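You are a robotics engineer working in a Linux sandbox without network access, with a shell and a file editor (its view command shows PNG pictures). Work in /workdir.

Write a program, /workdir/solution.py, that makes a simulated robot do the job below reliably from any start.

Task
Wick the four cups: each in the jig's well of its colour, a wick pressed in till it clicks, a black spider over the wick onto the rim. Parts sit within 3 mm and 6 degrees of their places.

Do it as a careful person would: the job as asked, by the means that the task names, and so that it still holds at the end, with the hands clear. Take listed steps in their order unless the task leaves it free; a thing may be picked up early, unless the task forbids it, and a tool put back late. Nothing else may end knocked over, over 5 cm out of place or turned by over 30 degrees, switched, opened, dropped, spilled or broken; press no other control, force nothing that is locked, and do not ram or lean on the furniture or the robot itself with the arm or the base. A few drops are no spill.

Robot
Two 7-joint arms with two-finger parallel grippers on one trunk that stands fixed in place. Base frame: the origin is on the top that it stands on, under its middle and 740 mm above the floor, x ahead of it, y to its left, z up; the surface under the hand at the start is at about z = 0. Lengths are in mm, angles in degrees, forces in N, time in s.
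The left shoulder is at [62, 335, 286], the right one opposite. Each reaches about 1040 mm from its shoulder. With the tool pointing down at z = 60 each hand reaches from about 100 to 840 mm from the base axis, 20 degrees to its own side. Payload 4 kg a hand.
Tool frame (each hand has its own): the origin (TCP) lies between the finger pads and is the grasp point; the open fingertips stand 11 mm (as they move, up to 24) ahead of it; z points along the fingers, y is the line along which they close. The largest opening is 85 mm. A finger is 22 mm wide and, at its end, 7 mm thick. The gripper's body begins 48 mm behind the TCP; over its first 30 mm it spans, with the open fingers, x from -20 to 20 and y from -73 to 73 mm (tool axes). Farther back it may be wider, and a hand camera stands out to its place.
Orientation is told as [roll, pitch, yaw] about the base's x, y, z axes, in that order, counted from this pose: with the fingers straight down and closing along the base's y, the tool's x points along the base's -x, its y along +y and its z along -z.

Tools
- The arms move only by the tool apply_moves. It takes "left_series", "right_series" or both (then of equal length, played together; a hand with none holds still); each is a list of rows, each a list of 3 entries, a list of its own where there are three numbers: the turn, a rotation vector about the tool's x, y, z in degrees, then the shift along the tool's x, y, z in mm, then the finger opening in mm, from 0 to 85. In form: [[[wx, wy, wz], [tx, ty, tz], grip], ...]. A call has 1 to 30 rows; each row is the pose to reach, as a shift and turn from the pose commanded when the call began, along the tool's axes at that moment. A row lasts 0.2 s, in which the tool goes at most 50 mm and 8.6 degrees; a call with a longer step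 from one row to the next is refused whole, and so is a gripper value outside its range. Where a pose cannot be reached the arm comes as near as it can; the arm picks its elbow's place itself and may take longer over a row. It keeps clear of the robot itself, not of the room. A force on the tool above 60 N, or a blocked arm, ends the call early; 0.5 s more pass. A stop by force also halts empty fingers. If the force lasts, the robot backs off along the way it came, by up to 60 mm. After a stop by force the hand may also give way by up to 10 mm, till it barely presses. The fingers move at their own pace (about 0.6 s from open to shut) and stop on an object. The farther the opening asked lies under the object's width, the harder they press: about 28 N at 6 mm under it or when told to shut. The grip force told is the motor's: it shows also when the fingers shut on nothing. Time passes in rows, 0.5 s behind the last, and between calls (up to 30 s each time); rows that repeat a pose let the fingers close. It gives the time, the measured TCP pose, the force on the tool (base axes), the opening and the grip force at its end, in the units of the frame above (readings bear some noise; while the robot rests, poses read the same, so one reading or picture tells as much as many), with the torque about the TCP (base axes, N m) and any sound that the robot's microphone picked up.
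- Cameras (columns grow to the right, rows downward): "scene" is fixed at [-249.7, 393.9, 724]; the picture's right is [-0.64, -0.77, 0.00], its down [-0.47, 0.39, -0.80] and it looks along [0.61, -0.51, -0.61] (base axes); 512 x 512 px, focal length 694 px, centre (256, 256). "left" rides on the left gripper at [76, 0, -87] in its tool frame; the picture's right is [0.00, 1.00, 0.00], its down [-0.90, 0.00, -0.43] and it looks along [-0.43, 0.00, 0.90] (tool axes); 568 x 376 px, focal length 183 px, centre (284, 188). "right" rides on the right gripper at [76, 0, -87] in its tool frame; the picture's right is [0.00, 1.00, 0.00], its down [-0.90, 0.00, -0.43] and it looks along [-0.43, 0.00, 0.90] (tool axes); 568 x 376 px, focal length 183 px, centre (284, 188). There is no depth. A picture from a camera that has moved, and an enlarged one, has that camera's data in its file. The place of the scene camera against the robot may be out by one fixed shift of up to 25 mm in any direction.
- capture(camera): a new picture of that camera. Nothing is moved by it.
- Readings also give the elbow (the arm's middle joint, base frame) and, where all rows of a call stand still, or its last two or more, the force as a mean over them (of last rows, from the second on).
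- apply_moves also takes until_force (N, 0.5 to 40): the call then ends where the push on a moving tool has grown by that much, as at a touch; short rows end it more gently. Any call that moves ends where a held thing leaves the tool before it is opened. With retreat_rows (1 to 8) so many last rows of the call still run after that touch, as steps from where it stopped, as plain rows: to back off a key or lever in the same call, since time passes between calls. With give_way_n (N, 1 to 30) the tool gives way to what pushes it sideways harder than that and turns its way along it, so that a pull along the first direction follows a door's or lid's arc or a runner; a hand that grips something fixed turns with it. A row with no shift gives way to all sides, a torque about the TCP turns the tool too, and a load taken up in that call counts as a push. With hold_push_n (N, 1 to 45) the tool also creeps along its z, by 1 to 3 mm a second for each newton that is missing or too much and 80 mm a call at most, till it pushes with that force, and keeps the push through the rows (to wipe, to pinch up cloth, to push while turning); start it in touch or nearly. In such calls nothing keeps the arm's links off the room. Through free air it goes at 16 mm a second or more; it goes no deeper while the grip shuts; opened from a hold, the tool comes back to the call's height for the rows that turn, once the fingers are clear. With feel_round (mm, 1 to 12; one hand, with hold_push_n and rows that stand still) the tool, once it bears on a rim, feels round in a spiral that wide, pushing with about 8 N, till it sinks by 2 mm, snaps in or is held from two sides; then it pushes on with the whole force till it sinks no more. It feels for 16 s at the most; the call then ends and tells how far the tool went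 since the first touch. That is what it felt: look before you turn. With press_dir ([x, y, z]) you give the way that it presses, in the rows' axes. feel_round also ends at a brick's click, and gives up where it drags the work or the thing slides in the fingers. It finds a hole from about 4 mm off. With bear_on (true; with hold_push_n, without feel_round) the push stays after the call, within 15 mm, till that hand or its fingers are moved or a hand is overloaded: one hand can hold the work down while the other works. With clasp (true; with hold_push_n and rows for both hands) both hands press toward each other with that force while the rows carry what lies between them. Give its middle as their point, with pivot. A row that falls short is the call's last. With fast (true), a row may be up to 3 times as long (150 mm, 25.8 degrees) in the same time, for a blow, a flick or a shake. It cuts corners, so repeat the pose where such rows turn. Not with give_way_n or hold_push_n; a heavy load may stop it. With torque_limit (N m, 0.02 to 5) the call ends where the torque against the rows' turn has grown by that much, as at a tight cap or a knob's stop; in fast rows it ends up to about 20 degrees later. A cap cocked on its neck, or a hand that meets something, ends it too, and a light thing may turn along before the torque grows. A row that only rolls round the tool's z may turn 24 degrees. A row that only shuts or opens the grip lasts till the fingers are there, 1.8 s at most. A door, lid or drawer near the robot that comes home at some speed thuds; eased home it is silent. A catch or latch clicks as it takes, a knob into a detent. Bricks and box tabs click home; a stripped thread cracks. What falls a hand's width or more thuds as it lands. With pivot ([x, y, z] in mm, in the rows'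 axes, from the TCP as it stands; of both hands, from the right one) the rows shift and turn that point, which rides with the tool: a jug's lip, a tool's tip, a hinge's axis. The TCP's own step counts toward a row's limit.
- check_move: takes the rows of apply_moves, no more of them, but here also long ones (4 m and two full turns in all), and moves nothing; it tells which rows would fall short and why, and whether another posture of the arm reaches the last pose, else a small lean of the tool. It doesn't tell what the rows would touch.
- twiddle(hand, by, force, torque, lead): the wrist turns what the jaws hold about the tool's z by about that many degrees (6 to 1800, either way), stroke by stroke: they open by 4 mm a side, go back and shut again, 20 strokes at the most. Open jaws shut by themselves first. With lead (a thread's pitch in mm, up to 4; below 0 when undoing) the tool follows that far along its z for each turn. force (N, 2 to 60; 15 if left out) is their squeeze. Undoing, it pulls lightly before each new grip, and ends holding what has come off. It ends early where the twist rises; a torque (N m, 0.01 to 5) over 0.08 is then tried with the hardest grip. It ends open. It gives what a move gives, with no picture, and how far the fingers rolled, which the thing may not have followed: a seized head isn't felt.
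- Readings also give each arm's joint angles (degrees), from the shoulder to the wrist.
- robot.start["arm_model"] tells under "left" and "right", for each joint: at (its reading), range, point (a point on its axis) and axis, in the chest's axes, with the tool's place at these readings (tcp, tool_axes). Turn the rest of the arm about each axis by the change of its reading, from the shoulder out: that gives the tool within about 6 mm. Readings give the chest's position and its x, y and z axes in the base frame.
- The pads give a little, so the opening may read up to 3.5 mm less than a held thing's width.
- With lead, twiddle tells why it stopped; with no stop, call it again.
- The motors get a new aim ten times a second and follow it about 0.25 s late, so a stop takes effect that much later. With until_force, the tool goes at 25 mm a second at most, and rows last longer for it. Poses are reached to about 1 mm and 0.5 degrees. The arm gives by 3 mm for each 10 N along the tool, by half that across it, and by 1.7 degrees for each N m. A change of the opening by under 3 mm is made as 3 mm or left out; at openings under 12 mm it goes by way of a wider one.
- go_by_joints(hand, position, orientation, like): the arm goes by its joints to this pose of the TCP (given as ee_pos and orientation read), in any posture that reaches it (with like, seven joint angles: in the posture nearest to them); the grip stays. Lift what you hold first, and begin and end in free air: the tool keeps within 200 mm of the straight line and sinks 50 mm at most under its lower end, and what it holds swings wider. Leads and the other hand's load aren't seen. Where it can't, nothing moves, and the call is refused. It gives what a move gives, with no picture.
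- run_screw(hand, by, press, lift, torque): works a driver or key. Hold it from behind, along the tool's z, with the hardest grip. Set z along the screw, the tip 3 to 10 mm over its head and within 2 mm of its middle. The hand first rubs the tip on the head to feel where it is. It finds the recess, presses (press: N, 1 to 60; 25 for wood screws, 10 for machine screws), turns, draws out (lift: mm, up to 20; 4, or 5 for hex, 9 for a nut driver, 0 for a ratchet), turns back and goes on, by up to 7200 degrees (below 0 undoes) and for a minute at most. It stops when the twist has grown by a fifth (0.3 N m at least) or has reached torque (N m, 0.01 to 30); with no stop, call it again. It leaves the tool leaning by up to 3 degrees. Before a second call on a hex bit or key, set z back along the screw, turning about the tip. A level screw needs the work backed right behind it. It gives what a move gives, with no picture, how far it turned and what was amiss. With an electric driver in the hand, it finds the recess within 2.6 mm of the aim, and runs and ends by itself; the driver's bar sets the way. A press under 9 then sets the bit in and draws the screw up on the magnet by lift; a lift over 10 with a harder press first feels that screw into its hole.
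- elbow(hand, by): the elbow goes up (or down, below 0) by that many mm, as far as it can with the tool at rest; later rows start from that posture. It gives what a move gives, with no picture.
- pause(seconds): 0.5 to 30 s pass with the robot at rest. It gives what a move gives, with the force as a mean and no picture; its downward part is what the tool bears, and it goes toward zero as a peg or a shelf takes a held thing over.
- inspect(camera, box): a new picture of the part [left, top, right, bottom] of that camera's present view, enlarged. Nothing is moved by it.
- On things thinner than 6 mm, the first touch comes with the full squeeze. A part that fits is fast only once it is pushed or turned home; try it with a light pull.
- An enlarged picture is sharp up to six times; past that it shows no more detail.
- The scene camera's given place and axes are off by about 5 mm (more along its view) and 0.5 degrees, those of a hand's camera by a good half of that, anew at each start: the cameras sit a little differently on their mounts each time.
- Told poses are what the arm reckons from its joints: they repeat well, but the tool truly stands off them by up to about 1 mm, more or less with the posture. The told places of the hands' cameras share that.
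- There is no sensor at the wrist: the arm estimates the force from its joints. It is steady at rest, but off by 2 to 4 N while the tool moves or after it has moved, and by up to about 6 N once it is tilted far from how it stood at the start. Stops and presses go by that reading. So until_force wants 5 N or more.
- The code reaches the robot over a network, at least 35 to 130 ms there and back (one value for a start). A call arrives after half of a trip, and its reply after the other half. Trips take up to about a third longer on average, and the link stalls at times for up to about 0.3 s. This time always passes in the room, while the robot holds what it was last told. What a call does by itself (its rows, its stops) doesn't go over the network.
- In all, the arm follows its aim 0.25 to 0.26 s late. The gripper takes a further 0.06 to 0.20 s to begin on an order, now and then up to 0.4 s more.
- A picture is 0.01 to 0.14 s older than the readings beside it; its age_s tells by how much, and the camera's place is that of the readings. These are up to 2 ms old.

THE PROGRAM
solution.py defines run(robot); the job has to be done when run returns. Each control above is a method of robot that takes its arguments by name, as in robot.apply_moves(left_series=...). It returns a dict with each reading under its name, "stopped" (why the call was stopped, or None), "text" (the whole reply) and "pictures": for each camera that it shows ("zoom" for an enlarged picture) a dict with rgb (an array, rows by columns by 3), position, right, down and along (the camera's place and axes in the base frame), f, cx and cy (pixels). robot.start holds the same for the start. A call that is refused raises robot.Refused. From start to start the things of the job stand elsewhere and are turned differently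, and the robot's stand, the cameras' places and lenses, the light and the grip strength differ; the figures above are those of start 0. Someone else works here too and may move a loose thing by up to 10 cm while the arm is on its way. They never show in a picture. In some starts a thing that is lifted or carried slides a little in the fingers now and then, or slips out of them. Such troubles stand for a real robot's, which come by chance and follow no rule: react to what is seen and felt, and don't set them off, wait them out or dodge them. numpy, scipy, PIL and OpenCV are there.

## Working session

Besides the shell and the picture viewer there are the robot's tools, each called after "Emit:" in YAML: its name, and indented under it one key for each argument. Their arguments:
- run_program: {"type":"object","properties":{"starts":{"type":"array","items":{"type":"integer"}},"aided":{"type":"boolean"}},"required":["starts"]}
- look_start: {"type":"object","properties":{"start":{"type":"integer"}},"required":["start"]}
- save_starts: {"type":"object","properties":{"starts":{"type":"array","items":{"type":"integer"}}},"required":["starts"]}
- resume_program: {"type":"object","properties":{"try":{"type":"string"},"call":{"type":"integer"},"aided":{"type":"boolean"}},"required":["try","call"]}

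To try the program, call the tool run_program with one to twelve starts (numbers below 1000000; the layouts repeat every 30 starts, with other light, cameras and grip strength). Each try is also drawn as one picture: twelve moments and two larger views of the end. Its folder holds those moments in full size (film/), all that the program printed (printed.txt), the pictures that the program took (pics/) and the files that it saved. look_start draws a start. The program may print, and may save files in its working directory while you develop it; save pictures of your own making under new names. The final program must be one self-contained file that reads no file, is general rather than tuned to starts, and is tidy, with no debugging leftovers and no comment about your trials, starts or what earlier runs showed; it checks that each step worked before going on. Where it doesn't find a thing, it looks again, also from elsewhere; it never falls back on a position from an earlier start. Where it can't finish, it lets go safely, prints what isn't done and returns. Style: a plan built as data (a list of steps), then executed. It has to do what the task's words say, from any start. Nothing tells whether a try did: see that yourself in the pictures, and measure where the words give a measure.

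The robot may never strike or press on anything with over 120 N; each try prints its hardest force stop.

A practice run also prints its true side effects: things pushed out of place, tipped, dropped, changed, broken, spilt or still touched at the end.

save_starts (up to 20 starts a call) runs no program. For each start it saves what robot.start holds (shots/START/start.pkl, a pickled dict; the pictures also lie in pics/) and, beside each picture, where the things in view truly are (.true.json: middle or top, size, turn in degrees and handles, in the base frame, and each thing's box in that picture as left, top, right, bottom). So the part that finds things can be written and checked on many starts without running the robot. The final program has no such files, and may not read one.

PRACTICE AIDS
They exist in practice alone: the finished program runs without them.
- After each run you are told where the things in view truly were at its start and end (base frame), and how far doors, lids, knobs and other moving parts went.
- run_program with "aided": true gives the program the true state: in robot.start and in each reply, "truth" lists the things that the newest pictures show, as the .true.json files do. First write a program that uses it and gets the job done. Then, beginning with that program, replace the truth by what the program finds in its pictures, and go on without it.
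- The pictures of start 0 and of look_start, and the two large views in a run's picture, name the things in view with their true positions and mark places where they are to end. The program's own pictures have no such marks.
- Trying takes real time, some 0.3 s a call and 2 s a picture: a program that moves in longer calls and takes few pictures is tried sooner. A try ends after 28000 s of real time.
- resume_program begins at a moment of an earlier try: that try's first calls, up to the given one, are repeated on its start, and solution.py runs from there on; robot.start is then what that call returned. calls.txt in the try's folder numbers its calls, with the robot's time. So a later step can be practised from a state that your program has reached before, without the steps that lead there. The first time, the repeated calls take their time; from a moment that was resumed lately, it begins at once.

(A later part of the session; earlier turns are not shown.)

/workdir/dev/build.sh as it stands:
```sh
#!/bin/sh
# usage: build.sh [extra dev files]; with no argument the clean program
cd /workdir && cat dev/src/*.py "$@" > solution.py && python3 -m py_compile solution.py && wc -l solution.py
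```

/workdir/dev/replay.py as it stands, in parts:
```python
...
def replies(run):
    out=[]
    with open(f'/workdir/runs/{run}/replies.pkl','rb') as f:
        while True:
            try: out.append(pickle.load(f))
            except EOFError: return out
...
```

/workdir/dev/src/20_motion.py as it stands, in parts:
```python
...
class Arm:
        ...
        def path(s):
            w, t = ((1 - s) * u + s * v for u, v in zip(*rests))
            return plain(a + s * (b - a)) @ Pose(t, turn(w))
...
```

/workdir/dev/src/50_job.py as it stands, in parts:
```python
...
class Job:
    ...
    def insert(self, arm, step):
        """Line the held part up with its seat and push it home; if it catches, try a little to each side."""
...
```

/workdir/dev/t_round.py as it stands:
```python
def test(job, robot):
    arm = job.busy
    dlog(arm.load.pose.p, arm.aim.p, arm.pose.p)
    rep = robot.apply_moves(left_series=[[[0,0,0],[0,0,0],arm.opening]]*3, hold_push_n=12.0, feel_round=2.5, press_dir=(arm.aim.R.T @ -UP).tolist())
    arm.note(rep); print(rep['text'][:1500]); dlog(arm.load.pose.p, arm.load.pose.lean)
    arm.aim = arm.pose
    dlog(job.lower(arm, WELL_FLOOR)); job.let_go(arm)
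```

```bash
cd /workdir; cat dev/src/50_job.py
```

```text
# ---------------------------------------------------------------- the job

SCAN_RADIUS, HUNT_RADIUS = 190.0, 150.0
SURVEY_POSES = ((330.0, 60.0, 0.0), (380.0, 0.0, 35.0), (280.0, 120.0, 60.0), (420.0, 150.0, 10.0))
ATTEMPTS, ROUNDS = 6, 3


class Job:
    """The two arms at the table: how they look for parts and how they handle them."""

    def __init__(self, robot):
        self.arms = {side: Arm(robot, side) for side in SHOULDER}
        self.busy = self.arms["right"]
        self.table = Table()
        self.first_side = 0.0

    # ---- getting about

    def park(self, arm):
        arm.opening = 85.0
        arm.travel(arm.parking, self.table.hurdles())

    def use(self, arm):
        """Give the table to one arm."""
        if arm is not self.busy:
            self.park(self.busy)
        self.busy = arm
        return arm

    def nearest_arms(self, point):
        return sorted(self.arms.values(),
                      key=lambda arm: apart(point, SHOULDER[arm.side]) - 100.0 * (arm is self.busy))

    def overlook(self, point, distance, swing=0.0, side=None, arms=None):
        """Bring a camera over a point; gives its arm, or None if no arm gets there."""
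        for arm in arms or self.nearest_arms(point):
            arm.opening = 85.0
            pose = lookout(arm, self.table.room(), point, distance, swing, side)
            if pose:
                try:
                    self.use(arm).travel(pose, self.table.hurdles())
                    return arm
                except Setback as setback:
                    print(f"While looking about: {setback}.")
        return None

    # ---- looking

    def survey(self, arm):
        """Find the jig, the leaflet and the boards, and learn how the arm's camera sits."""
        table, outward = self.table, np.sign(SHOULDER[arm.side][1])
        for x, y, heading in SURVEY_POSES:
            arm.opening = 85.0
            self.use(arm).travel(Pose(np.array([x, outward * y, HIGH]), attitude(-outward * heading, -8.0)),
                                 table.hurdles())
            view = arm.camera.look()
            table.leaflet = table.leaflet or find_leaflet(view, (520.0, 0.0))
            close = arm.camera.look(box((50, 500), (-280, 280), (JIG_TOP,)), solids_of(table.seated()))
            sighting = find_jig(close, (280.0, 0.0))
            if sighting and self.calibrate(arm, sighting):
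                view.eye = view.told @ arm.camera.mount
                table.boards = max(table.boards, find_boards(view, (300.0, 0.0), 560.0), key=len)
                return

    def calibrate(self, arm, first):
        """Look at the jig from three sides; tells whether the views agree on it and on its labels."""
        rough, sightings = upright(*first.pose.p[:2], 0.0, first.pose.yaw), [first]
        for swing in (-65.0, 0.0, 65.0):
            if self.overlook(rough.p + UP * JIG_TOP, 270.0, swing, arms=[arm]):
                view = arm.camera.look(rough.points(JIG_SOLID), solids_of(self.table.seated()))
                sightings.append(fit(JIG, rough, [view], freedom(7, 7, 7, 0.6, 0.6, 1.2)))
        sightings = [sighting for sighting in sightings if sighting.support > 0.5]
        if len(sightings) < 3:
            return False
        mount, jig, miss = true_mount(sightings)
        colours, mismatch = read_labels([match[0] for sighting in sightings for match in sighting.matches], jig)
        if miss > 0.9 or mismatch > 0.28:
            return False
        arm.camera.mount, self.table.jig, self.table.wells = mount, jig, dict(zip(colours, WELL_X))
        return True

    def scan(self, place, kind):
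        """Look over an area from above and note anew which parts of a kind stand in it."""
        table, centre = self.table, np.array([place[0], place[1], BOARD_TOP])
        arm = self.overlook(centre, 330.0)
        if arm is None:
            return
        blinds, rests = ROBOT_SOLIDS + table.leaflet_solids() + solids_of(table.seated()), table.rests()
        view, found = arm.camera.look(ring(SCAN_RADIUS - 20.0, 30.0, *centre[:2]), blinds), []
        for rough in standing_parts(kind, view, centre, SCAN_RADIUS):
            ray = rough.middle - view.eye.p
            guess = rough.pose.shifted(ray / ray[2] * (rests.ground(rough.middle) - rough.level))
            leeway = freedom(3, 3, 1.5, yaw=4.0 if kind.period else 0.0)
            found.append(recognise(kind, [arm.camera.look(rough.surroundings(12.0), blinds)], guess, leeway))
        fallen = [part for part in table.loose if not part.stands_free]
        found = [part for part in distinct(found) if not any(part.overlaps(other) for other in fallen)]
        outdated = [part for part in table.loose if part.kind is kind and part.stands_free and (
            apart(part.middle, centre) < SCAN_RADIUS - 40.0 or any(part.overlaps(new) for new in found))]
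        table.loose = found + [part for part in table.loose if part not in outdated]

    def search(self, place, kind, radius, distance, strictness):
        """The unknown parts of a kind that show around a place, in views from four new sides."""
        table, centre, views = self.table, np.array([place[0], place[1], max(place[2], 20.0)]), []
        self.first_side = (self.first_side + 34.0) % 90.0
        for side in self.first_side + np.arange(0.0, 360.0, 90.0):
            arm = self.overlook(centre, distance, side=side)
            if arm:
                span = ring(max(radius - 10.0, kind.height), centre[2] + 10.0, *centre[:2])
                views.append(arm.camera.look(span, ROBOT_SOLIDS + table.leaflet_solids()))
        if len(views) < 2:
            return []
        return fallen_parts(kind, views, centre, radius, table.rests(), table.loose + table.seated(), strictness)

    def hunt(self, place, kind):
        """Look for missing parts around a place, however they lie: first from afar, then from close by."""
        likely = [part.middle for part in self.search(place, kind, HUNT_RADIUS, 290.0, 0.6)[:3]]
        for spot in likely + [place]:
            if self.table.missing(kind):
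                self.table.loose += self.search(spot, kind, 45.0, 220.0, 0.8)[:1]

    def find(self, step, thorough):
        """The loose parts for a step: looked for where they were last seen, then all over the table."""
        table, looks = self.table, (self.scan, self.hunt)
        centre = table.lost_at.get(step.kind, table.jig.p)
        for (kind, place), look in product(table.lost_at.items(), reversed(looks) if thorough else looks):
            if table.missing(kind):
                look(place, kind)
        table.lost_at = {}
        centre = next((part.middle for part in table.parts_for(step)), centre)
        for look, place in [*product(looks, [centre]), *product(looks, table.areas(centre))]:
            look(place, step.kind)
            if table.parts_for(step):
                break
        return table.parts_for(step)

    # ---- taking a part

    def plan(self, part, *choices):
        """A move that brings a part to a target, of the first choice of targets that allows one; or None."""
        room, ways = self.table.room(part), {}
        for targets, arm in product(choices, self.nearest_arms(part.middle)):
            if arm not in ways:
                ways[arm] = ways_to_take(arm, part, room)[:300]
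            move = plan_move(part, ways[arm], targets, room)
            if move:
                return move
        return None

    def measure(self, arm, part, slack):
        """Fit a part anew in a close picture; it may have been moved since it was last seen."""
        leeway = (slack if part.stands_free else 0.4) * freedom(4, 4, 3, 2, 2, 5.0 if part.kind.period else 0.0)
        view = arm.camera.look(part.surroundings(10.0))
        seen = recognise(part.kind, [view], part.pose, leeway, Pose(part.middle, part.pose.R))
        if seen is None and part.stands_free:
            raise Setback(f"the {part.kind.name} is no longer where it was")
        if seen and seen.colour != part.colour and not part.lies:
            raise Setback(f"that cup is {seen.colour}")
        part.pose = (seen or part).pose

    def take(self, part, move):
        """Close in on a part, measuring it twice on the way, and grip it."""
        arm, kind = self.use(move.arm), part.kind
        arm.opening = move.opening

        def grasp(height=0.0):
            pose = (part.pose if part.pose.lean > 3.0 else upright(*part.pose.p, part.pose.yaw)) @ move.held.inverse()
            return pose.shifted(way_up(pose) * height)
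        arm.travel(grasp(60.0), self.table.hurdles())
        self.table.lose(part)
        self.measure(arm, part, 1.0)
        arm.settle(grasp(45.0))
        for _ in range(3):
            if not arm.feel(way_up(arm.aim) * (grasp(-2.5 * part.lies).p[2] - arm.aim.p[2])):
                break
        if arm.pose.p[2] > grasp().p[2] + 3.0:
            raise Setback(f"the fingers met something beside the {kind.name}")
        self.measure(arm, part, 0.5)
        goal = grasp(part.lies * max(0.0, arm.pose.p[2] + 0.4 - grasp().p[2]))
        if part.lies or np.linalg.norm(goal.p - arm.pose.p) > 1.0:
            arm.settle(goal)
        arm.grip(kind.squeeze)
        arm.holds, arm.release = Part(kind, goal.inverse() @ grasp() @ move.held, part.colour), move.opening
        if not arm.grips:
            raise Setback(f"the fingers closed on {arm.width:.0f} mm, not on the {kind.name}")

    def measure_in_hand(self, arm):
        """See how the part sits between the fingers now; it may have slid, or swung about the pinch."""
        part, kind = arm.load, arm.holds.kind
        axis, across = part.pose.R[:, 2], arm.pose.R[:, 1]
        pinch = arm.pose.points(UP * (fingertip(kind.width) - kind.finger_depth))
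        frame = Pose(pinch, np.column_stack([np.cross(across, axis), across, axis]))
        leeway = freedom(1.5, 0.7, 3.0, 0.7, 2.0, 6.0 if kind.period else 0.0)
        far = [nudged(part.pose.shifted(-slide * axis), frame, freedom(pitch=swing))
               for slide, swing in product((0.0, 10.0, 20.0, -10.0), range(-36, 37, 12))]
        for guesses, slack, margin in (([part.pose], 1.0, 10.0), ([part.pose], 3.0, 15.0), (far, 2.0, 40.0)):
            view = arm.camera.look(part.surroundings(margin))
            seen = distinct(recognise(kind, [view], guess, slack * leeway, frame) for guess in guesses)
            if seen and seen[0].support > kind.support + 0.05 and arm.grips:
                arm.holds.pose = arm.pose.inverse() @ seen[0].pose
                return
        raise Setback(f"the {kind.name} does not sit in the fingers as it should")

    # ---- putting it down

    def placing(self, arm, target):
        """The tool's pose that stands the held part on a target, with the least turn."""
        part = arm.load
        turning = wrap(target.yaw - part.pose.yaw, part.kind.period) if part.kind.period else 0.0
        return upright(*target.p, part.pose.yaw + turning) @ arm.holds.pose.inverse()

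    def carry(self, arm, target):
        arm.travel(target @ arm.holds.pose.inverse(), self.table.hurdles())

    def line_up(self, arm, target, height):
        """Hold the part upright at a height over a target, if the hand has room to go down there."""
        pose = self.placing(arm, target)
        if awkwardness(arm.side, pose, arm.release, self.table.room()) == np.inf:
            raise Setback(f"there is no room to put the {arm.holds.kind.name} down as it is held")
        arm.settle(pose.shifted(UP * height))

    def lower(self, arm, level):
        """Feel down till the held part bears on something; gives how far its foot is above the level."""
        for _ in range(5):
            before = arm.load.pose.p[2] - level
            arm.feel(-UP * (before + 4.0))
            above = arm.load.pose.p[2] - level
            if above < 1.8 or before - above < 1.0:
                break
        return above

    def let_go(self, arm):
        """Open the fingers and rise clear; the part is then to be looked for there."""
        self.table.lose(arm.load)
        arm.go(arm.aim.at_height(arm.pose.p[2]))
        arm.grip(arm.release)
        arm.holds = None
        arm.go(arm.aim.shifted(way_up(arm.aim) * 65.0), 20.0)

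    def set_down(self, arm, target):
        """Put the held part on a free spot."""
        self.carry(arm, target.shifted(UP * CARRY_HEIGHT))
        if target.lean < 1.0:
            self.measure_in_hand(arm)
            self.line_up(arm, target, 15.0)
        self.lower(arm, target.p[2])
        self.let_go(arm)

    def aim_at(self, arm, step):
        """The seat as it shows from here: the well for a cup, the cup for the rest."""
        table, seat = self.table, self.table.seat(step)
        if step.kind is CUP:
            view = arm.camera.look(ring(95.0, JIG_TOP, *seat.p[:2]), solids_of([arm.load] + table.seated()))
            sighting = fit(JIG, table.jig, [view], freedom(2.5, 2.5, 0.5, yaw=0.8), Pose(seat.p))
            if sighting.support < 0.45:
                raise Setback("the jig is not where it was")
            table.jig = sighting.pose.at_height(0.0)
            return table.seat(step)
        cup = Part(CUP, table.seat(Step(CUP, step.colour)))
        seen = recognise(CUP, [arm.camera.look(cup.surroundings(8.0), arm.load.solids)], cup.pose,
                         freedom(2.5, 2.5, 1.0))
        if seen is None:
            raise Setback(f"the {step.colour} cup does not show in its well")
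        return upright(*seen.pose.p[:2], seat.p[2], seat.yaw)

    def press(self, arm):
        """Push the wick down, a little at a time; tells whether it clicked."""
        arm.rest()
        idle, start = arm.force[2], arm.pose.p[2]
        while not any("snap" in sound or "click" in sound for sound in arm.heard):
            if arm.force[2] - idle > 40.0 or arm.aim.p[2] < start - 24.0 or arm.pose.p[2] < start - 8.0:
                return False
            arm.go(arm.aim.shifted(-UP * 2.0))
        return True

    def straighten(self, arm, seat):
        """A spider may roll between the fingers on its way down: ease it up, turn it back and lower it again."""
        self.measure_in_hand(arm)
        if abs(wrap(arm.load.pose.yaw - seat.yaw, SPIDER.period)) > 2.0:
            arm.go(arm.pose.shifted(UP * 3.0))
            arm.go(self.placing(arm, seat.shifted(UP * 3.0)))
            self.lower(arm, seat.p[2])

    def insert(self, arm, step):
        """Line the held part up with its seat and push it home; if it catches, try a little to each side."""
        kind = step.kind
        for aside in [np.zeros(3), *1.2 * along(arm.pose.yaw + np.array([180.0, 60.0, -60.0]))]:
            self.measure_in_hand(arm)
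            seat = self.aim_at(arm, step).shifted(aside)
            self.line_up(arm, seat, kind.hover - 5.0 - kind.seat)
            arm.heard = []
            above = self.lower(arm, seat.p[2])
            if not arm.grips:
                break
            if self.press(arm) if kind is WICK and above < 5.0 else above < 2.5:
                if kind is SPIDER:
                    self.straighten(arm, seat)
                return
            arm.go(self.placing(arm, seat.at_height(kind.hover)), 10.0)
        raise Setback(f"the {kind.name} does not go home")

    def verify(self, step):
        """Check that a cup or a spider sits in its seat: from here and, failing that, from two other sides."""
        table, kind, seat, part = self.table, step.kind, self.table.seat(step), None
        for swing in (None, 50.0, -50.0):
            arm = self.busy if swing is None else self.overlook(seat.p + UP * 20.0, 230.0, swing)
            if arm:
                view = arm.camera.look(Part(kind, seat).surroundings(10.0), solids_of(table.seated(step.colour)))
                part = recognise(kind, [view], seat, freedom(3, 3, 3, 2, 2, 8.0 if kind.period else 0.0)) or part
            if part and table.is_home(step, part):
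                return
        if part:
            table.loose.append(part)
        table.lost_at[kind] = seat.p
        raise Setback(f"the {kind.name} does not sit right")

    # ---- the steps

    def put(self, step, parts):
        """Carry out a step; a part that lies, is hard to reach or is in the way goes to a free spot first."""
        table, seat = self.table, self.table.seat(step)
        for part in table.in_the_way(step) or parts:
            if part in parts and step.kind is not WICK and table.is_home(step, part):
                table.loose.remove(part)
                table.done.append(step)
                return
            yaws = np.arange(0.0, 360.0, step.kind.period or 15.0) if part in parts and not part.lies else ()
            direct = [(0.0, seat @ upright(0.0, 0.0, 0.0, yaw)) for yaw in yaws]
            move = self.plan(part, direct, table.free_spots(part), table.free_spots(part, keep_lying=True))
            if move:
                break
        else:
            table.lose(part)
            raise Setback(f"no hand can get at the {part.kind.name}")
        self.take(part, move)
        if apart(move.target.p, seat.p) > 1.0:
            self.set_down(move.arm, move.target)
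            return
        self.carry(move.arm, move.target.at_height(step.kind.hover))
        self.insert(move.arm, step)
        self.let_go(move.arm)
        if step.kind is not WICK:
            self.verify(step)
        del table.lost_at[step.kind]
        table.done.append(step)

    def put_back(self, arm):
        """Bring a held part over a free spot, upright if that can be done."""
        part, way = arm.load, [(0.0, Move(arm, arm.release, arm.holds.pose))]
        for keep_lying in (False, True):
            move = plan_move(part, way, self.table.free_spots(part, keep_lying), self.table.room())
            if move:
                self.carry(arm, move.target.shifted(UP * CARRY_HEIGHT))
                return

    def recover(self):
        """After a setback: set down what is still held, open the fingers and rise."""
        arm = self.busy
        arm.rest()
        arm.aim = arm.pose
        for needed, action in ((lambda: arm.grips, lambda: self.put_back(arm)),
                               (lambda: arm.grips, lambda: self.lower(arm, arm.load.pose.p[2] - arm.load.level)),
                               (lambda: arm.holds, lambda: self.let_go(arm))):
            try:
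                if needed():
                    action()
            except Setback as setback:
                print(f"While letting go: {setback}.")
        arm.follow(line(arm.aim, arm.aim.at_height(max(arm.aim.p[2], FREE_AIR + 25.0))))

    def carry_out(self, step):
        """Try a step till it is done, or till there is no part for it or no attempt left."""
        for attempt in range(ATTEMPTS):
            if not self.table.is_due(step):
                return
            try:
                parts = self.find(step, thorough=attempt > 1)
                if not parts:
                    print(f"Cannot find {step}.")
                    return
                self.put(step, parts)
            except Setback as setback:
                print(f"With {step}: {setback}.")
                self.recover()

    def review(self):
        """Look at every well once more; a cup or a spider on top that does not sit right is to be put again."""
        for step in {step.colour: step for step in self.table.done}.values():
            try:
                if step.kind is not WICK and self.overlook(self.table.seat(step).p + UP * 20.0, 230.0):
                    self.verify(step)
            except Setback as setback:
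                print(f"With {step}: {setback}.")
                self.table.done.remove(step)

    def unfold(self):
        """Bring both hands from where they start to their parking places."""
        for arm in self.arms.values():
            arm.go(arm.aim.at_height(max(arm.aim.p[2], HIGH + 10.0)))
            arm.pass_through(arm.arc(arm.aim, arm.parking))
            arm.keep_elbow_up()

    def take_stock(self):
        """Let each arm find the jig and look over the boards on its side."""
        for arm in (self.arms["right"], self.arms["left"]):
            self.survey(arm)
            side = np.sign(SHOULDER[arm.side][1])
            places = [board.mean(0) for board in self.table.boards if board.mean(0)[1] * side > 0]
            for place, kind in product(places or [(300.0, 300.0 * side)], KINDS) if self.table.jig else ():
                if self.table.missing(kind):
                    self.scan(place, kind)
        if self.table.jig is None:
            raise Setback("the jig is nowhere to be seen")

    def withdraw(self):
        """Let go of anything that is still held and take the hand away from the table."""
        try:
            self.recover()
            self.park(self.busy)
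        except (Setback, self.busy.robot.Refused) as trouble:
            print(f"While withdrawing: {trouble}.")


def make_plan(table):
    """All cups, the nearest to the jig first; then the wicks and the spiders, the farthest well first."""
    stock = np.mean([part.middle for part in table.loose if part.kind is not CUP] or [table.jig.p], axis=0)

    def cup_distance(colour):
        return min((apart(part.middle, table.jig.p) for part in table.loose if part.colour == colour), default=np.inf)
    far_first = sorted(table.wells, key=lambda colour: -apart(table.seat(Step(CUP, colour)).p, stock))
    return ([Step(CUP, colour) for colour in sorted(table.wells, key=cup_distance)]
            + [Step(kind, colour) for kind in (WICK, SPIDER) for colour in far_first])


def run(robot):
    job = Job(robot)
    plan = [Step(kind, colour) for kind in KINDS for colour in LABEL_TINT]
    try:
        job.unfold()
        for _ in range(ROUNDS):
            job.take_stock()
            plan = make_plan(job.table)
            for step in plan:
                job.carry_out(step)
            job.review()
            if all(step in job.table.done for step in plan):
                break
    except (Setback, robot.Refused) as trouble:
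        print(f"Cannot go on: {trouble}.")
    job.withdraw()
    for step in plan:
        if step not in job.table.done:
            print(f"Not done: {step}.")
```

```bash
cd /workdir; cat dev/debug.py dev/snap.py dev/t_rest.py dev/replay.py dev/ed.py; cat dev/drop.py; ls runs | tail -5; ls runs/040*
```

```text
# ---- dev logging
import pickle, time, traceback
_LOG = open('dev.log', 'w'); _VIEWS = []; _T = {'t': 0, 'n': 0}
np.set_printoptions(suppress=True, linewidth=200, precision=1)
def dlog(*a): print(f"{_T['t']:6.1f} p{_T['n']:03d}", *a, file=_LOG, flush=True)
def _fmt(x):
    if isinstance(x, Part): return f"{x.colour or ''} {x.kind.name}@{np.round(x.pose.p,1)} yaw{x.pose.yaw:.0f} lean{x.pose.lean:.1f} s{x.support:.2f}"
    if isinstance(x, Pose): return f"{np.round(x.p,1)} yaw{x.yaw:.1f}"
    if isinstance(x, Move):
        g = x.target @ x.held.inverse(); return f"{x.arm.side} open{x.opening:.0f} tcp@{x.held.inverse().p} to {_fmt(x.target)} lean{x.target.lean:.0f} polar{np.round(x.arm.polar(g))}"
    if isinstance(x, Arm): return f"{x.side[0]}{np.round(x.pose.p,1)} w{x.width}"
    if isinstance(x, Kind): return x.name
    if isinstance(x, (list, tuple)): return '[' + ', '.join(_fmt(y) for y in x[:12]) + ']'
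    if isinstance(x, float): return f"{x:.1f}"
    return str(x)[:80]
def _wrap(cls, name, after=None):
    f = getattr(cls, name)
    def g(self, *a, **k):
        t = time.process_time()
        try: r = f(self, *a, **k)
        except Setback as e:
            dlog('  !', name, e); raise
        t = time.process_time() - t
        dlog(name, after(self, r, *a) if after else _fmt(a) + ' -> ' + _fmt(r), f'cpu{t:.0f}' if t > 2 else ''); return r
    setattr(cls, name, g)
_note = Arm.note
def _n(self, reply):
    _note(self, reply); _T['t'] = reply.get('time', 0)
    if reply.get('heard'): dlog('    heard', reply['heard'])
    if reply['stopped'] and 'as much as was asked' not in reply['stopped']: dlog('    STOP', reply['stopped'][:90], self.pose.p, self.width)
    if any('out of reach' in k for k in reply): dlog('    SHORT', self.side, self.polar(self.pose), self.joints)
Arm.note = _n
_wrap(Job, 'calibrate', lambda s, r, arm, f: f"{r} {arm.camera.mount.p} jig {_fmt(s.table.jig)} {list(s.table.wells)}")
_wrap(Job, 'survey', lambda s, r, arm: f"leaflet {s.table.leaflet and _fmt(s.table.leaflet)} boards {[b.mean(0)[:2] for b in s.table.boards]}")
_wrap(Job, 'scan', lambda s, r, c, kind: f"{np.round(c[:2])} " + _fmt([p for p in s.table.loose if p.kind is kind]))
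_wrap(Job, 'search', lambda s, r, c, kind, rad, *a: f"{np.round(c)} r{rad} " + _fmt(r[:5]))
_wrap(Job, 'plan', lambda s, r, p, *a: _fmt(p) + ' -> ' + _fmt(r) + (f" from polar{np.round(r.arm.polar(p.pose @ r.held.inverse()))} roll{(p.pose @ r.held.inverse()).R[2,1]:.2f}" if r else ''))
_wrap(Job, 'measure', lambda s, r, arm, p, k: _fmt(p))
_wrap(Job, 'take', lambda s, r, p, m: _fmt(m.arm))
_mih = Job.measure_in_hand
def _m(self, arm):
    b = arm.holds.pose
    try: _mih(self, arm)
    except Setback as e: dlog('  !', e); raise
    a = arm.holds.pose; dlog('in hand', 'shift', a.p - b.p, 'turn', b.offset_to(a)[0])
Job.measure_in_hand = _m
_wrap(Job, 'aim_at', lambda s, r, *a: _fmt(r))
_wrap(Job, 'lower', lambda s, r, arm, l: f"above {r:.1f} F{arm.force}")
_wrap(Job, 'press', lambda s, r, arm: f"{r} F{arm.force} foot {arm.load.pose.p}")
_wrap(Table, 'is_home', lambda s, r, st, p: f"{r} {st} {_fmt(p)} seat {_fmt(s.seat(st))}")
_wrap(Job, 'recover', lambda s, r: f"{_fmt(s.busy)} lost {[(k.name, v) for k, v in s.table.lost_at.items()]}")
class _Rec:
    def __init__(self, robot):
        self.r = robot; self.Refused = robot.Refused; self.start = robot.start; self.n = 0
        self.f = open('replies.pkl', 'wb'); self.dump('start', {}, robot.start)
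    def dump(self, name, kw, rep):
        d = dict(rep); d['pictures'] = {c: {k: v for k, v in p.items() if k != 'rgb'} for c, p in rep.get('pictures', {}).items()}
        d.pop('text', None); pickle.dump((self.n, name, kw, d), self.f); self.f.flush()
    def __getattr__(self, name):
        def call(**kw):
            self.n += 1; _T['n'] = self.n
            try: rep = getattr(self.r, name)(**kw)
            except self.Refused as e:
                self.dump(name, kw, {'refused': str(e)}); raise
            self.dump(name, kw, rep); return rep
        return call
_run = run
def run(robot):
    t = time.process_time()
    try: _run(robot if hasattr(type(robot), 'replay') else _Rec(robot))
    except Exception:
        dlog(traceback.format_exc()); raise
    finally: dlog('END cpu', round(time.process_time() - t))
"""snap.py test.py run:call ... : builds a solution that restores the job's state after one of those calls and runs test(job, robot)."""
import sys,base64,subprocess,zlib;sys.path.insert(0,'/workdir/dev')
from replay import *
def state(run,call):
    cache=f'/workdir/runs/{run}/state{call}.pkl'
    if not os.path.exists(cache):
        ns,r=load(run,stop=call,own=True);play(ns,r);J=ns['JOB'];j=J.table
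        P=lambda p:None if p is None else (p.p.tolist(),p.R.tolist())
        T=lambda p:None if p is None else (p.kind.name,P(p.pose),p.colour,p.support)
        rep=[x[3] for x in r.log[:call+1] if 'left_ee_pos' in x[3]][-1]
        st=dict(key=[float(rep['time'])]+list(rep['left_ee_pos'])+list(rep['right_ee_pos']),name=f'{run}:{call}',jig=P(j.jig),leaflet=P(j.leaflet),boards=[b.tolist() for b in j.boards],wells=j.wells,loose=[T(p) for p in j.loose],
            seated=[(s.kind.name,s.colour,None) for s in j.done],lost={k.name:list(map(float,v)) for k,v in j.lost_at.items()},busy=J.busy.side,
            arms={s:(P(a.camera.mount),a.opening,T(a.holds),P(a.aim),a.release) for s,a in J.arms.items()})
        pickle.dump(st,open(cache,'wb'))
    return pickle.load(open(cache,'rb'))
if __name__=='__main__':
    S=[state(a.split(':')[0],int(a.split(':')[1])) for a in sys.argv[2:]]
    open('/workdir/dev/restore.py','w').write(f'''
import base64, zlib
_ST = pickle.loads(zlib.decompress(base64.b64decode({base64.b64encode(zlib.compress(pickle.dumps(S)))!r})))
def restore(robot):
    J = Job(robot); j = J.table; K = {{k.name: k for k in KINDS}}; r = robot.start
    s = min(_ST, key=lambda s: np.abs(np.array(s['key']) - np.r_[r['time'], r['left_ee_pos'], r['right_ee_pos']]).sum()); dlog('restored', s['name'])
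    P = lambda p: None if p is None else Pose(np.array(p[0]), np.array(p[1]))
    T = lambda t: None if t is None else Part(K[t[0]], P(t[1]), t[2], t[3])
    j.jig, j.leaflet, j.boards, j.wells = P(s['jig']), P(s['leaflet']), [np.array(b) for b in s['boards']], s['wells']
    j.loose = [T(t) for t in s['loose']]; j.done = [Step(K[k], c) for k, c, t in s['seated']]
    j.lost_at = {{K[k]: np.array(v) for k, v in s.get('lost', {{}}).items()}}; J.busy = J.arms[s['busy']]
    for side, (m, o, h, a, *rel) in s['arms'].items():
        arm = J.arms[side]; arm.camera.mount, arm.opening, arm.holds, arm.aim = P(m), o, T(h), P(a); arm.release = (rel or [85.0])[0]
    return J
def _run(robot): test(restore(robot), robot)
''')
    subprocess.run(['/workdir/dev/build.sh','dev/debug.py','dev/restore.py',sys.argv[1]])
def test(job, robot):
    t = job.table; t.loose = []
    kinds = [CUP] if not t.done else [WICK, SPIDER]
    side = 1 if not t.done else -1
    for kind in kinds:
        job.hunt(t.jig.p + [30, 110 * side, 0], kind)
    for step in [s for s in make_plan(t) if s.kind in kinds]:
        job.carry_out(step)
    job.review(); job.withdraw()
    print('done:', len(t.done))
"""Replay a recorded run offline: from replay import *; ns, robot = load(run); ns['run'](robot)"""
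import pickle, glob, os, sys, numpy as np, cv2
from PIL import Image
class End(BaseException): pass
class Refused(Exception): pass
def replies(run):
    out=[]
    with open(f'/workdir/runs/{run}/replies.pkl','rb') as f:
        while True:
            try: out.append(pickle.load(f))
            except EOFError: return out
class Robot:
    replay=True; Refused=Refused
    def __init__(self,run,ns,stop=None):
        self.run=run; self.log=replies(run); self.n=0; self.ns=ns; self.stop=stop; self.start=self.log[0][3]
        self.files=sorted((f for f in glob.glob(f'/workdir/runs/{run}/pics/*.png') if not os.path.basename(f).startswith('000')),key=lambda f:int(os.path.basename(f).split('_')[0]))
    def __getattr__(self,name):
        def call(**kw):
            self.n+=1; self.ns['_T']['n']=self.n
            if self.n>=len(self.log) or (self.stop and self.n>self.stop): raise End
            n,nm,k,rep=self.log[self.n]
            if nm!=name: print('DIVERGED at',n,nm,name); raise End
            if 'refused' in rep: raise Refused(rep['refused'])
            for c,p in rep['pictures'].items():
                p['rgb']=np.array(Image.open(self.files.pop(0)).convert('RGB'))
            rep=dict(rep); rep['pictures']={c:dict(p) for c,p in rep['pictures'].items()}
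            for p in self.log[self.n][3]['pictures'].values(): p.pop('rgb')
            return rep
        return call
def load(run,stop=None,own=False):
    os.chdir('/tmp')
    import types
    m=types.ModuleType('sol'); sys.modules['sol']=m; ns=m.__dict__
    if own: src=open(f'/workdir/runs/{run}/solution.py').read()
    else: src=''.join(open(f).read() for f in sorted(glob.glob('/workdir/dev/src/*.py')))+open('/workdir/dev/debug.py').read()
    exec(compile(src,'sol','exec'),ns)
    V=ns['View']; init=V.__init__; ns['VIEWS']={}
    def i2(self,picture,mount,blinds=()):
        init(self,picture,mount,blinds); self.rgb=np.asarray(picture['rgb']); self.n=ns['_T']['n']; ns['VIEWS'][self.n]=self
        for k in sorted(ns['VIEWS'])[:-25]: del ns['VIEWS'][k]
    V.__init__=i2
    J=ns['Job']; ji=J.__init__
    def j2(self,robot): ns['JOB']=self; ji(self,robot)
    J.__init__=j2
    return ns,Robot(run,ns,stop)
def play(ns,robot):
    try: ns['run'](robot)
    except End: pass
    except Exception as e: print('raised',repr(e))
def draw(view,items=(),s=1):
    i=view.rgb.astype(float); im=np.ascontiguousarray(cv2.resize(np.clip(i*190/np.percentile(i,80),0,255).astype(np.uint8),None,fx=s,fy=s,interpolation=cv2.INTER_CUBIC))
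    for c in cv2.findContours(view.open,cv2.RETR_LIST,cv2.CHAIN_APPROX_NONE)[0]: cv2.polylines(im,[(c*s).astype(np.int32)],True,(0,255,0))
    for (shape,pose),col in zip(items,[(255,0,0),(0,0,255),(255,255,0),(255,0,255)]*9):
        P,n,_=view.outline(shape,pose)
        for u in view.project(pose.points(P)): cv2.circle(im,(int((u[0]*s-.5)*16),int((u[1]*s-.5)*16)),12,col,-1,cv2.LINE_AA,4)
    cv2.putText(im,str(view.n),(4,14),0,.5,(255,255,0))
    return im
def tile(ims,cols=2):
    h=max(i.shape[0] for i in ims);w=max(i.shape[1] for i in ims);W=np.zeros((h*((len(ims)+cols-1)//cols),w*min(cols,len(ims)),3),np.uint8)
    for k,i in enumerate(ims): W[k//cols*h:k//cols*h+i.shape[0],k%cols*w:k%cols*w+i.shape[1]]=i
    Image.fromarray(W).save('/workdir/dev/m.png')
def sub(f,a,b):
    f='/workdir/dev/src/'+f if '/' not in f else f
    s=open(f).read(); assert s.count(a)==1,(f,a,s.count(a)); open(f,'w').write(s.replace(a,b))


# ---- dev: let parts go on the way, to see how they come to rest
import random
_pt = Arm.pass_through
_DROP = {'on': False}
def _drop_through(self, poses):
    if not (_DROP['on'] and self.holds and len(poses) > 5):
        return _pt(self, poses)
    _DROP['on'] = False
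    k = random.randrange(1, len(poses))
    first = max(0, k - 25)
    if first: _pt(self, poses[:first])
    part = poses[first:k + 3]
    rows = [[w.tolist(), t.tolist(), self.opening if i + first < k else self.holds.kind.width + 12] for i, (w, t) in enumerate(self.aim.offset_to(p) for p in part)]
    self.opening = self.holds.kind.width + 12
    self.note(self.robot.apply_moves(**{f"{self.side}_series": rows})); self.aim = part[-1]
    dlog('DROP', self.holds.kind.name, k, 'of', len(poses), (poses[k] @ self.holds.pose).p)
    raise Setback("dropped for a test")
Arm.pass_through = _drop_through
036_start3
037_start105
038_start105
039_start27
040_start2
calls.txt
dev.log
film
film.png
pics
printed.txt
replies.pkl
solution.py
```

```bash
cd /workdir; dev/build.sh; grep -n "" runs/040_start2/dev.log | sed -n 1,60p | cut -c1-260; cat runs/040_start2/printed.txt | head -20
```

```text
1744 solution.py
1: 448.4 p002 restored 013_start2:399
2: 464.5 p014 search [285.  20.   0.] r150.0 [ wick@[233.6  31.9  11.4] yaw-143 lean94.8 s0.72,  wick@[327.4  36.7  11.2] yaw166 lean93.6 s0.68] cpu5
3: 486.3 p029 search [258.  -7.   8.] r45.0 [ wick@[270.9 -11.2  11.4] yaw110 lean95.3 s0.69,  wick@[233.4  31.8  10.4] yaw-150 lean94.7 s0.65] cpu5
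4: 506.1 p046 search [315.  -8.   8.] r45.0 [ wick@[233.7  31.7  11.1] yaw38 lean95.4 s0.71] cpu4
5: 525.0 p061 search [285.  20.   0.] r45.0 [] cpu3
6: 535.8 p067     SHORT right [371.1  70.1 203.6  67.8   8. ] [ 42.5  18.7 -34.4 109.2  20.1  60.6  51.3]
7: 545.2 p076 search [285.  20.   0.] r150.0 [ spider@[ 302.5 -150.3    9.4] yaw25 lean1.1 s0.71,  spider@[377.7  91.1  67.5] yaw-48 lean18.0 s0.47] cpu5
8: 567.2 p093 search [ 302. -150.   22.] r45.0 [ spider@[ 302.7 -150.6    9.3] yaw-95 lean0.2 s0.63] cpu4
9: 589.2 p107 search [379.  87.  79.] r45.0 [ spider@[377.1  90.4  67.7] yaw72 lean0.2 s0.66] cpu5
10: 606.1 p117     SHORT left [324.3 -61.7 142.5 -73.    7.9] [ 34.2  19.9 -33.3 122.7  25.4  46.5  50. ]
11: 612.8 p125 search [285.  20.   0.] r45.0 [] cpu4
12: 623.3 p133 scan [258.  -7.] [ wick@[270.9 -11.2  11.4] yaw110 lean95.3 s0.69,  wick@[233.7  31.7  11.1] yaw38 lean95.4 s0.71] 
13: 623.3 p133 plan  wick@[233.7  31.7  11.1] yaw38 lean95.4 s0.71 -> left open24 tcp@[-12.   12.7  31.8] to [ 421.1 -160.6    0. ] yaw80.0 lean0 polar[659. -78.  32. 112. -55.] from polar[581. -59.  25.   2.  40.] roll-0.00 
14: 628.4 p137 measure  wick@[233.2  32.3  11.3] yaw38 lean95.9 s0.71 
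15: 636.4 p145 measure  wick@[232.5  33.4  10.4] yaw37 lean95.1 s0.71 
16: 641.9 p151 take l[250.7   5.6  26.1] w3.1 
17: 647.5 p153     SHORT left [611.1 -67.3  71.5  47.3   0.4] [ 65.4  53.   -2.8  67.3   2.3  60.1 -48.3]
18: 650.4 p156     SHORT left [613.  -67.   71.6  46.2   0.4] [ 65.   53.3  -3.1  66.7   2.5  60.4 -47.3]
19: 651.1 p157     SHORT left [612.5 -67.   71.9  46.2   0.4] [ 65.1  53.3  -3.1  66.7   2.5  60.4 -47.3]
20: 651.1 p157 lower above 30.6 F[ 0.   0.6 -0.6] 
21: 654.1 p160     SHORT left [612.5 -67.  135.7  46.2   0.4] [ 65.1  49.   -3.2  62.9   2.3  68.5 -47.2]
22: 654.1 p160 recover l[ 299.1 -228.1  135.7] w24.1 lost [('wick', array([ 320.3, -235.8,   64.7]))] 
23: 655.5 p161     SHORT left [612.4 -67.  135.6  46.2   0.4] [ 65.1  49.   -3.2  62.9   2.3  68.5 -47.2]
24: 656.2 p162     SHORT left [612.4 -67.  135.6  46.2   0.4] [ 65.1  49.   -3.2  62.9   2.3  68.5 -47.2]
25: 656.2 p162 scan [ 320. -236.] [ wick@[270.9 -11.2  11.4] yaw110 lean95.3 s0.69] 
26: 657.1 p163     SHORT left [612.4 -67.  135.6  46.2   0.4] [ 65.1  49.   -3.2  62.9   2.3  68.5 -47.2]
27: 657.9 p164     SHORT left [612.5 -67.  135.6  46.2   0.4] [ 65.1  49.   -3.2  62.9   2.3  68.5 -47.2]
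28: 658.7 p165     SHORT left [612.4 -67.  135.6  46.2   0.4] [ 65.1  49.   -3.2  62.9   2.3  68.5 -47.2]
29: 659.5 p166     SHORT left [612.4 -67.  135.6  46.2   0.4] [ 65.1  49.   -3.2  62.9   2.3  68.5 -47.2]
30: 660.4 p167     SHORT left [612.5 -67.  135.6  46.2   0.4] [ 65.1  49.   -3.2  62.9   2.3  68.5 -47.2]
31: 661.2 p168     SHORT left [612.4 -67.  135.6  46.2   0.4] [ 65.1  49.   -3.2  62.9   2.3  68.5 -47.2]
32: 662.0 p169     SHORT left [612.4 -67.  135.6  46.2   0.4] [ 65.1  49.   -3.2  62.9   2.3  68.5 -47.2]
33: 662.8 p170     SHORT left [612.4 -67.  135.6  46.2   0.4] [ 65.1  49.   -3.2  62.9   2.3  68.5 -47.2]
34: 662.8 p170 search [ 320. -236.   65.] r150.0 [] 
35: 663.6 p171     SHORT left [612.4 -67.  135.6  46.2   0.4] [ 65.1  49.   -3.2  62.9   2.3  68.5 -47.2]
36: 664.4 p172     SHORT left [612.5 -67.  135.6  46.2   0.4] [ 65.1  49.   -3.2  62.9   2.3  68.5 -47.2]
37: 665.2 p173     SHORT left [612.4 -67.  135.6  46.2   0.4] [ 65.1  49.   -3.2  62.9   2.3  68.5 -47.2]
38: 666.0 p174     SHORT left [612.4 -67.  135.6  46.2   0.4] [ 65.1  49.   -3.2  62.9   2.3  68.5 -47.2]
39: 666.9 p175     SHORT left [612.5 -67.  135.6  46.1   0.4] [ 65.1  49.   -3.2  62.9   2.3  68.5 -47.2]
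40: 667.7 p176     SHORT left [612.4 -67.  135.6  46.2   0.4] [ 65.1  49.   -3.2  62.9   2.3  68.5 -47.2]
41: 668.5 p177     SHORT left [612.5 -67.  135.6  46.2   0.4] [ 65.1  49.   -3.2  62.9   2.3  68.5 -47.2]
42: 669.3 p178     SHORT left [612.4 -67.  135.6  46.2   0.4] [ 65.1  49.   -3.2  62.9   2.3  68.5 -47.2]
43: 669.3 p178 search [ 320. -236.   65.] r45.0 [] 
44: 670.1 p179     SHORT left [612.4 -67.  135.6  46.2   0.4] [ 65.1  49.   -3.2  62.9   2.3  68.5 -47.2]
45: 670.9 p180     SHORT left [612.4 -67.  135.6  46.2   0.4] [ 65.1  49.   -3.2  62.9   2.3  68.5 -47.2]
46: 670.9 p180 scan [313.   8.] [ wick@[270.9 -11.2  11.4] yaw110 lean95.3 s0.69] 
47: 670.9 p180 plan  wick@[270.9 -11.2  11.4] yaw110 lean95.3 s0.69 -> right open24 tcp@[12.5 14.4 45.7] to [150. 258.   0.] yaw-60.0 lean0 polar[657.  55.  46. 114. -63.] from polar[574.  46.  26. -21.  32.] roll0.00 cpu6
48: 678.6 p181     SHORT left [612.5 -67.  135.6  46.2   0.4] [ 65.1  49.   -3.2  62.9   2.3  68.5 -47.2]
49: 678.6 p181   ! take the left hand: out of reach
50: 680.4 p183     SHORT left [612.5 -67.  135.6  46.2   0.4] [ 65.1  49.   -3.2  62.9   2.3  68.5 -47.2]
51: 680.4 p183 recover l[ 299.1 -228.1  135.6] w85.3 lost [] 
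52: 681.2 p184     SHORT left [612.4 -67.  135.6  46.2   0.4] [ 65.1  49.   -3.2  62.9   2.3  68.5 -47.2]
53: 682.0 p185     SHORT left [612.4 -67.  135.6  46.2   0.4] [ 65.1  49.   -3.2  62.9   2.3  68.5 -47.2]
54: 682.0 p185 scan [313.   8.] [ wick@[270.9 -11.2  11.4] yaw110 lean95.3 s0.69] 
55: 682.0 p185 plan  wick@[270.9 -11.2  11.4] yaw110 lean95.3 s0.69 -> right open24 tcp@[12.5 14.4 45.7] to [150. 258.   0.] yaw-60.0 lean0 polar[657.  55.  46. 114. -63.] from polar[574.  46.  26. -21.  32.] roll0.00 cpu6
56: 689.3 p186     SHORT left [612.4 -67.  135.6  46.2   0.4] [ 65.1  49.   -3.2  62.9   2.3  68.5 -47.2]
57: 689.3 p186   ! take the left hand: out of reach
58: 691.1 p188     SHORT left [612.5 -67.  135.6  46.2   0.4] [ 65.1  49.   -3.2  62.9   2.3  68.5 -47.2]
59: 691.1 p188 recover l[ 299.1 -228.1  135.6] w85.3 lost [] 
60: 691.9 p189     SHORT left [612.4 -67.  135.6  46.2   0.4] [ 65.1  49.   -3.2  62.9   2.3  68.5 -47.2]
With the wick for the pink well: the left hand: out of reach.
While letting go: the left hand: out of reach.
While looking about: the left hand: out of reach.
While looking about: the left hand: out of reach.
While looking about: the left hand: out of reach.
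While looking about: the left hand: out of reach.
While looking about: the left hand: out of reach.
While looking about: the left hand: out of reach.
While looking about: the left hand: out of reach.
While looking about: the left hand: out of reach.
While looking about: the left hand: out of reach.
While looking about: the left hand: out of reach.
While looking about: the left hand: out of reach.
While looking about: the left hand: out of reach.
While looking about: the left hand: out of reach.
While looking about: the left hand: out of reach.
While looking about: the left hand: out of reach.
While looking about: the left hand: out of reach.
While looking about: the left hand: out of reach.
While looking about: the left hand: out of reach.
```

View /workdir/runs/040_start2/film.png

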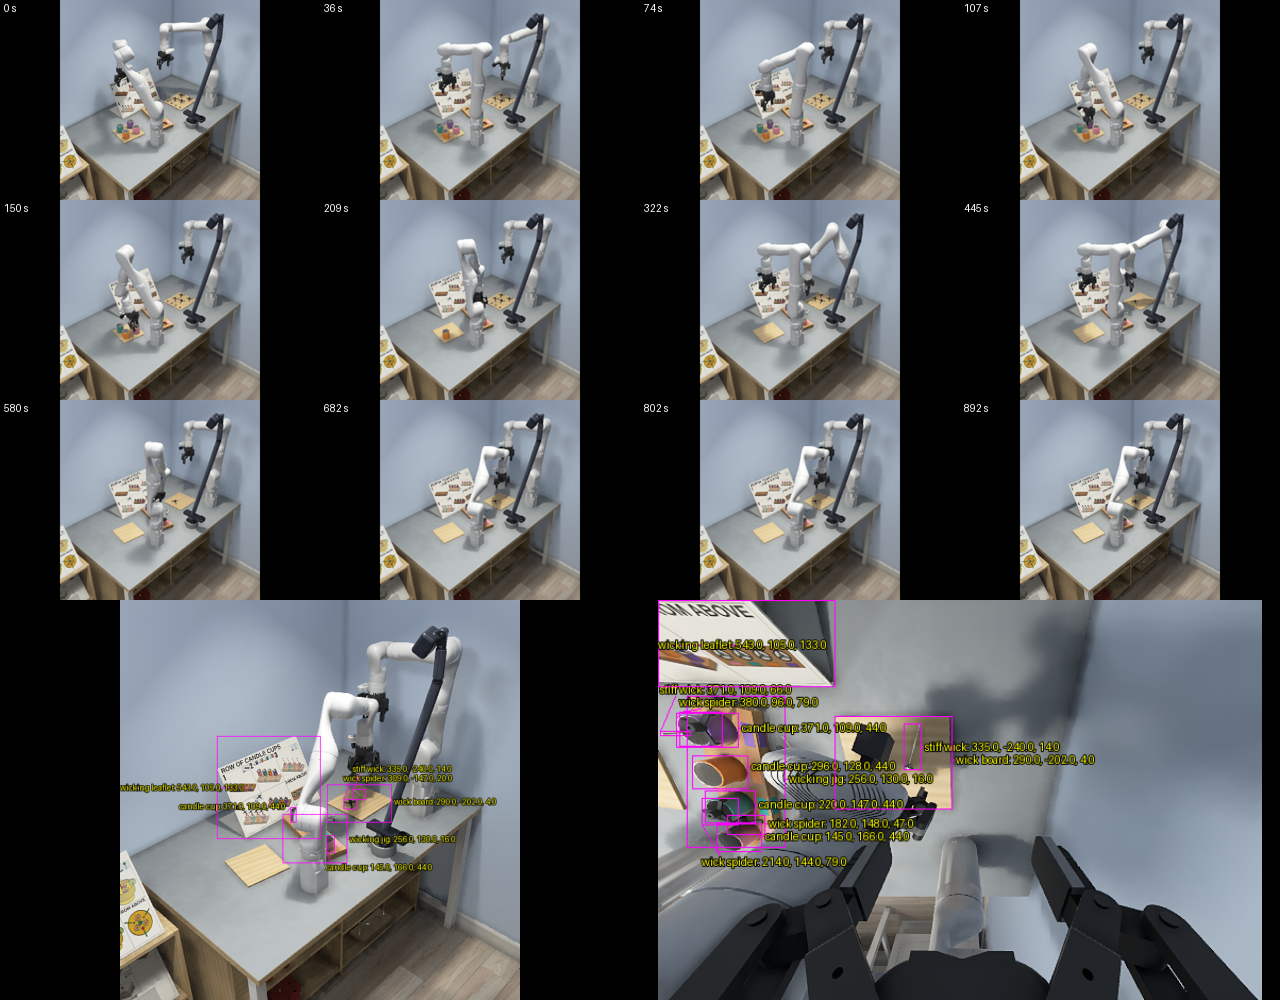

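```bash
cd /workdir; python3 - <<'E'
import sys; sys.path.insert(0,'dev')
from replay import *
L=replies('040_start2')
for n,name,kw,rep in L:
    if n in (67,117,153,156,160,161,162):
        print(n,name,{k:(v if not isinstance(v,list) else len(v)) for k,v in kw.items()})
        for k,v in rep.items():
            if k.startswith(('left_','right_')) or k in('pictures',): continue
            print('    ',k,':',str(v)[:300])
        if n in (161,): print(np.round(np.array([r[0]+r[1] for r in kw['left_series']]),1)[:5])
print(L[0][3].keys())
print(L[0][3].get('arm_model'))
E
sed -n 545,565p runs/040_start2/calls.txt | cut -c1-300
```

```text
67 elbow {'hand': 'right', 'by': 120.0}
     stopped : None
     time : 535.8
     right hand out of reach, approached as far as the arm can : row 1
     chest position : [0.1, 0.0, 285.8]
     chest axes : [[1.0, 0.0, 0.0], [0.0, 1.0, 0.0], [0.0, 0.0, 1.0]]
117 elbow {'hand': 'left', 'by': 120.0}
     stopped : None
     time : 606.1
     left hand out of reach, approached as far as the arm can : row 1
     chest position : [0.1, 0.0, 285.8]
     chest axes : [[1.0, 0.0, 0.0], [0.0, 1.0, 0.0], [0.0, 0.0, 1.0]]
153 apply_moves {'left_series': 30}
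     stopped : None
     time : 647.5
     left hand out of reach, approached as far as the arm can : row 19 (row 19: the arm would meet the other arm; short by 9.0 mm and 3.0 degrees)
     left joints allow a turn about the tool's z of : [10.0, -120.0]
     chest position : [0.1, 0.0, 285.8]
     chest axes : [[1.0, 0.0, 0.0], [0.0, 1.0, 0.0], [0.0, 0.0, 1.0]]
156 apply_moves {'left_series': 30}
     stopped : None
     time : 650.4
     left hand out of reach, approached as far as the arm can : row 1 (row 1: the arm would meet the other arm; short by 7.0 mm and 3.0 degrees)
     left joints allow a turn about the tool's z of : [0.0, -100.0]
     chest position : [0.1, 0.0, 285.8]
     chest axes : [[1.0, 0.0, 0.0], [0.0, 1.0, 0.0], [0.0, 0.0, 1.0]]
160 apply_moves {'left_series': 1}
     stopped : None
     time : 654.1
     left hand out of reach, approached as far as the arm can : row 1 (row 1: the arm would meet the other arm; short by 18.0 mm and 0.0 degrees)
     left joints allow a turn about the tool's z of : [10.0, -60.0]
     chest position : [0.1, 0.0, 285.8]
     chest axes : [[1.0, 0.0, 0.0], [0.0, 1.0, 0.0], [0.0, 0.0, 1.0]]
161 apply_moves {'left_series': 1}
     stopped : None
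     time : 655.5
     left hand out of reach, approached as far as the arm can : row 1 (row 1: the arm would meet the other arm; short by 5.0 mm and 0.0 degrees)
     left joints allow a turn about the tool's z of : [10.0, -60.0]
     chest position : [0.1, 0.0, 285.8]
     chest axes : [[1.0, 0.0, 0.0], [0.0, 1.0, 0.0], [0.0, 0.0, 1.0]]
[[ 0.   0.   0.  -0.   0.  -5.4]]
162 apply_moves {'left_series': 1}
     stopped : None
     time : 656.2
     left hand out of reach, approached as far as the arm can : row 1 (row 1: the arm would meet the other arm; short by 6.0 mm and 0.0 degrees)
     left joints allow a turn about the tool's z of : [10.0, -60.0]
     chest position : [0.1, 0.0, 285.8]
     chest axes : [[1.0, 0.0, 0.0], [0.0, 1.0, 0.0], [0.0, 0.0, 1.0]]
dict_keys(['stopped', 'time', 'left_ee_pos', 'left_orientation', 'left_force', 'left_torque', 'left_width', 'left_grip_force', 'left_joint angles', 'left_elbow', 'right_ee_pos', 'right_orientation', 'right_force', 'right_torque', 'right_width', 'right_grip_force', 'right_joint angles', 'right_elbow', "right joints allow a turn about the tool's z of", 'chest position', 'chest axes', 'pictures', 'arm_model'])
{'left': {'at': [-30.75, 27.47, -61.93, 86.97, 24.34, 80.25, 147.37], 'range': [[-175.0, 175.0], [-126.0, 126.0], [-175.0, 175.0], [2.0, 145.0], [-175.0, 175.0], [-117.0, 117.0], [-175.0, 175.0]], 'point': [[60.0, 330.0, -128.3], [57.3, 334.6, 0.0], [137.4, 389.7, 186.7], [218.1, 434.2, 375.9], [388.2, 318.2, 343.1], [476.0, 261.8, 325.1], [475.8, 261.5, 157.7]], 'axis': [[0.0, 0.0, -1.0], [-0.5112, 0.8594, 0.0], [0.3965, 0.2358, 0.8872], [0.4323, 0.8046, -0.4071], [0.8297, -0.5318, -0.1699], [0.5394, 0.842, -0.001], [-0.001, -0.0006, -1.0]], 'slides': [False, False, False, False, False, False, False], 'tcp': [475.6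, 261.4, 15.6], 'tool_axes': [[-1.0, 0.0003, 0.001], [0.0003, 1.0, -0.0006], [-0.001, -0.0006, -1.0]]}, 'right': {'at': [27.56, 12.21, -14.55, 83.97, 3.05, 84.32, 137.9], 'range': [[-175.0, 175.0], [-126.0, 126.0], [-175.0, 175.0], [2.0, 145.0], [-175.0, 175.0], [-117.0, 117.0], [-175.0, 175.0]], 'point': [[60.0, -330.0, -128.3], [62.5, -334.8, 0.0], [104.9, -319.8, 205.7], [140.1, -294.5, 411.6], [289.7, -150.7, 390.9], [367.7, -79.9, 380.2], [367.4, -80.0, 212.8]], 'axis': [[0.0, 0.0, 1.0], [-0.4627, 0.8865, 0.0], [-0.1875, -0.0979, -0.9774], [-0.6656, 0.7444, 0.0531], [-0.7381, -0.6671, 0.1009], [-0.6705, 0.7419, 0.0003], [0.0015, 0.001, 1.0]], 'slides': [False, False, False, False, False, False, False], 'tcp': [367.1, -80.1, 70.7], 'tool_axes': [[-1.0, -0.0001, 0.0015], [-0.0001, 1.0, -0.001], [-0.0015, -0.001, -1.0]]}}
545 637.2 s apply_moves
546 638.3 s pause
547 639.0 s apply_moves
548 640.1 s pause
549 640.8 s apply_moves
550 641.9 s apply_moves
551 643.0 s apply_moves
552 647.5 s apply_moves
553 648.5 s pause
554 649.6 s apply_moves
555 650.4 s apply_moves
556 651.1 s apply_moves
557 652.0 s apply_moves
558 653.4 s apply_moves
559 654.1 s apply_moves
560 655.5 s apply_moves
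561 656.2 s apply_moves
562 657.1 s apply_moves
563 657.9 s apply_moves
564 658.7 s apply_moves
565 659.5 s apply_moves
```

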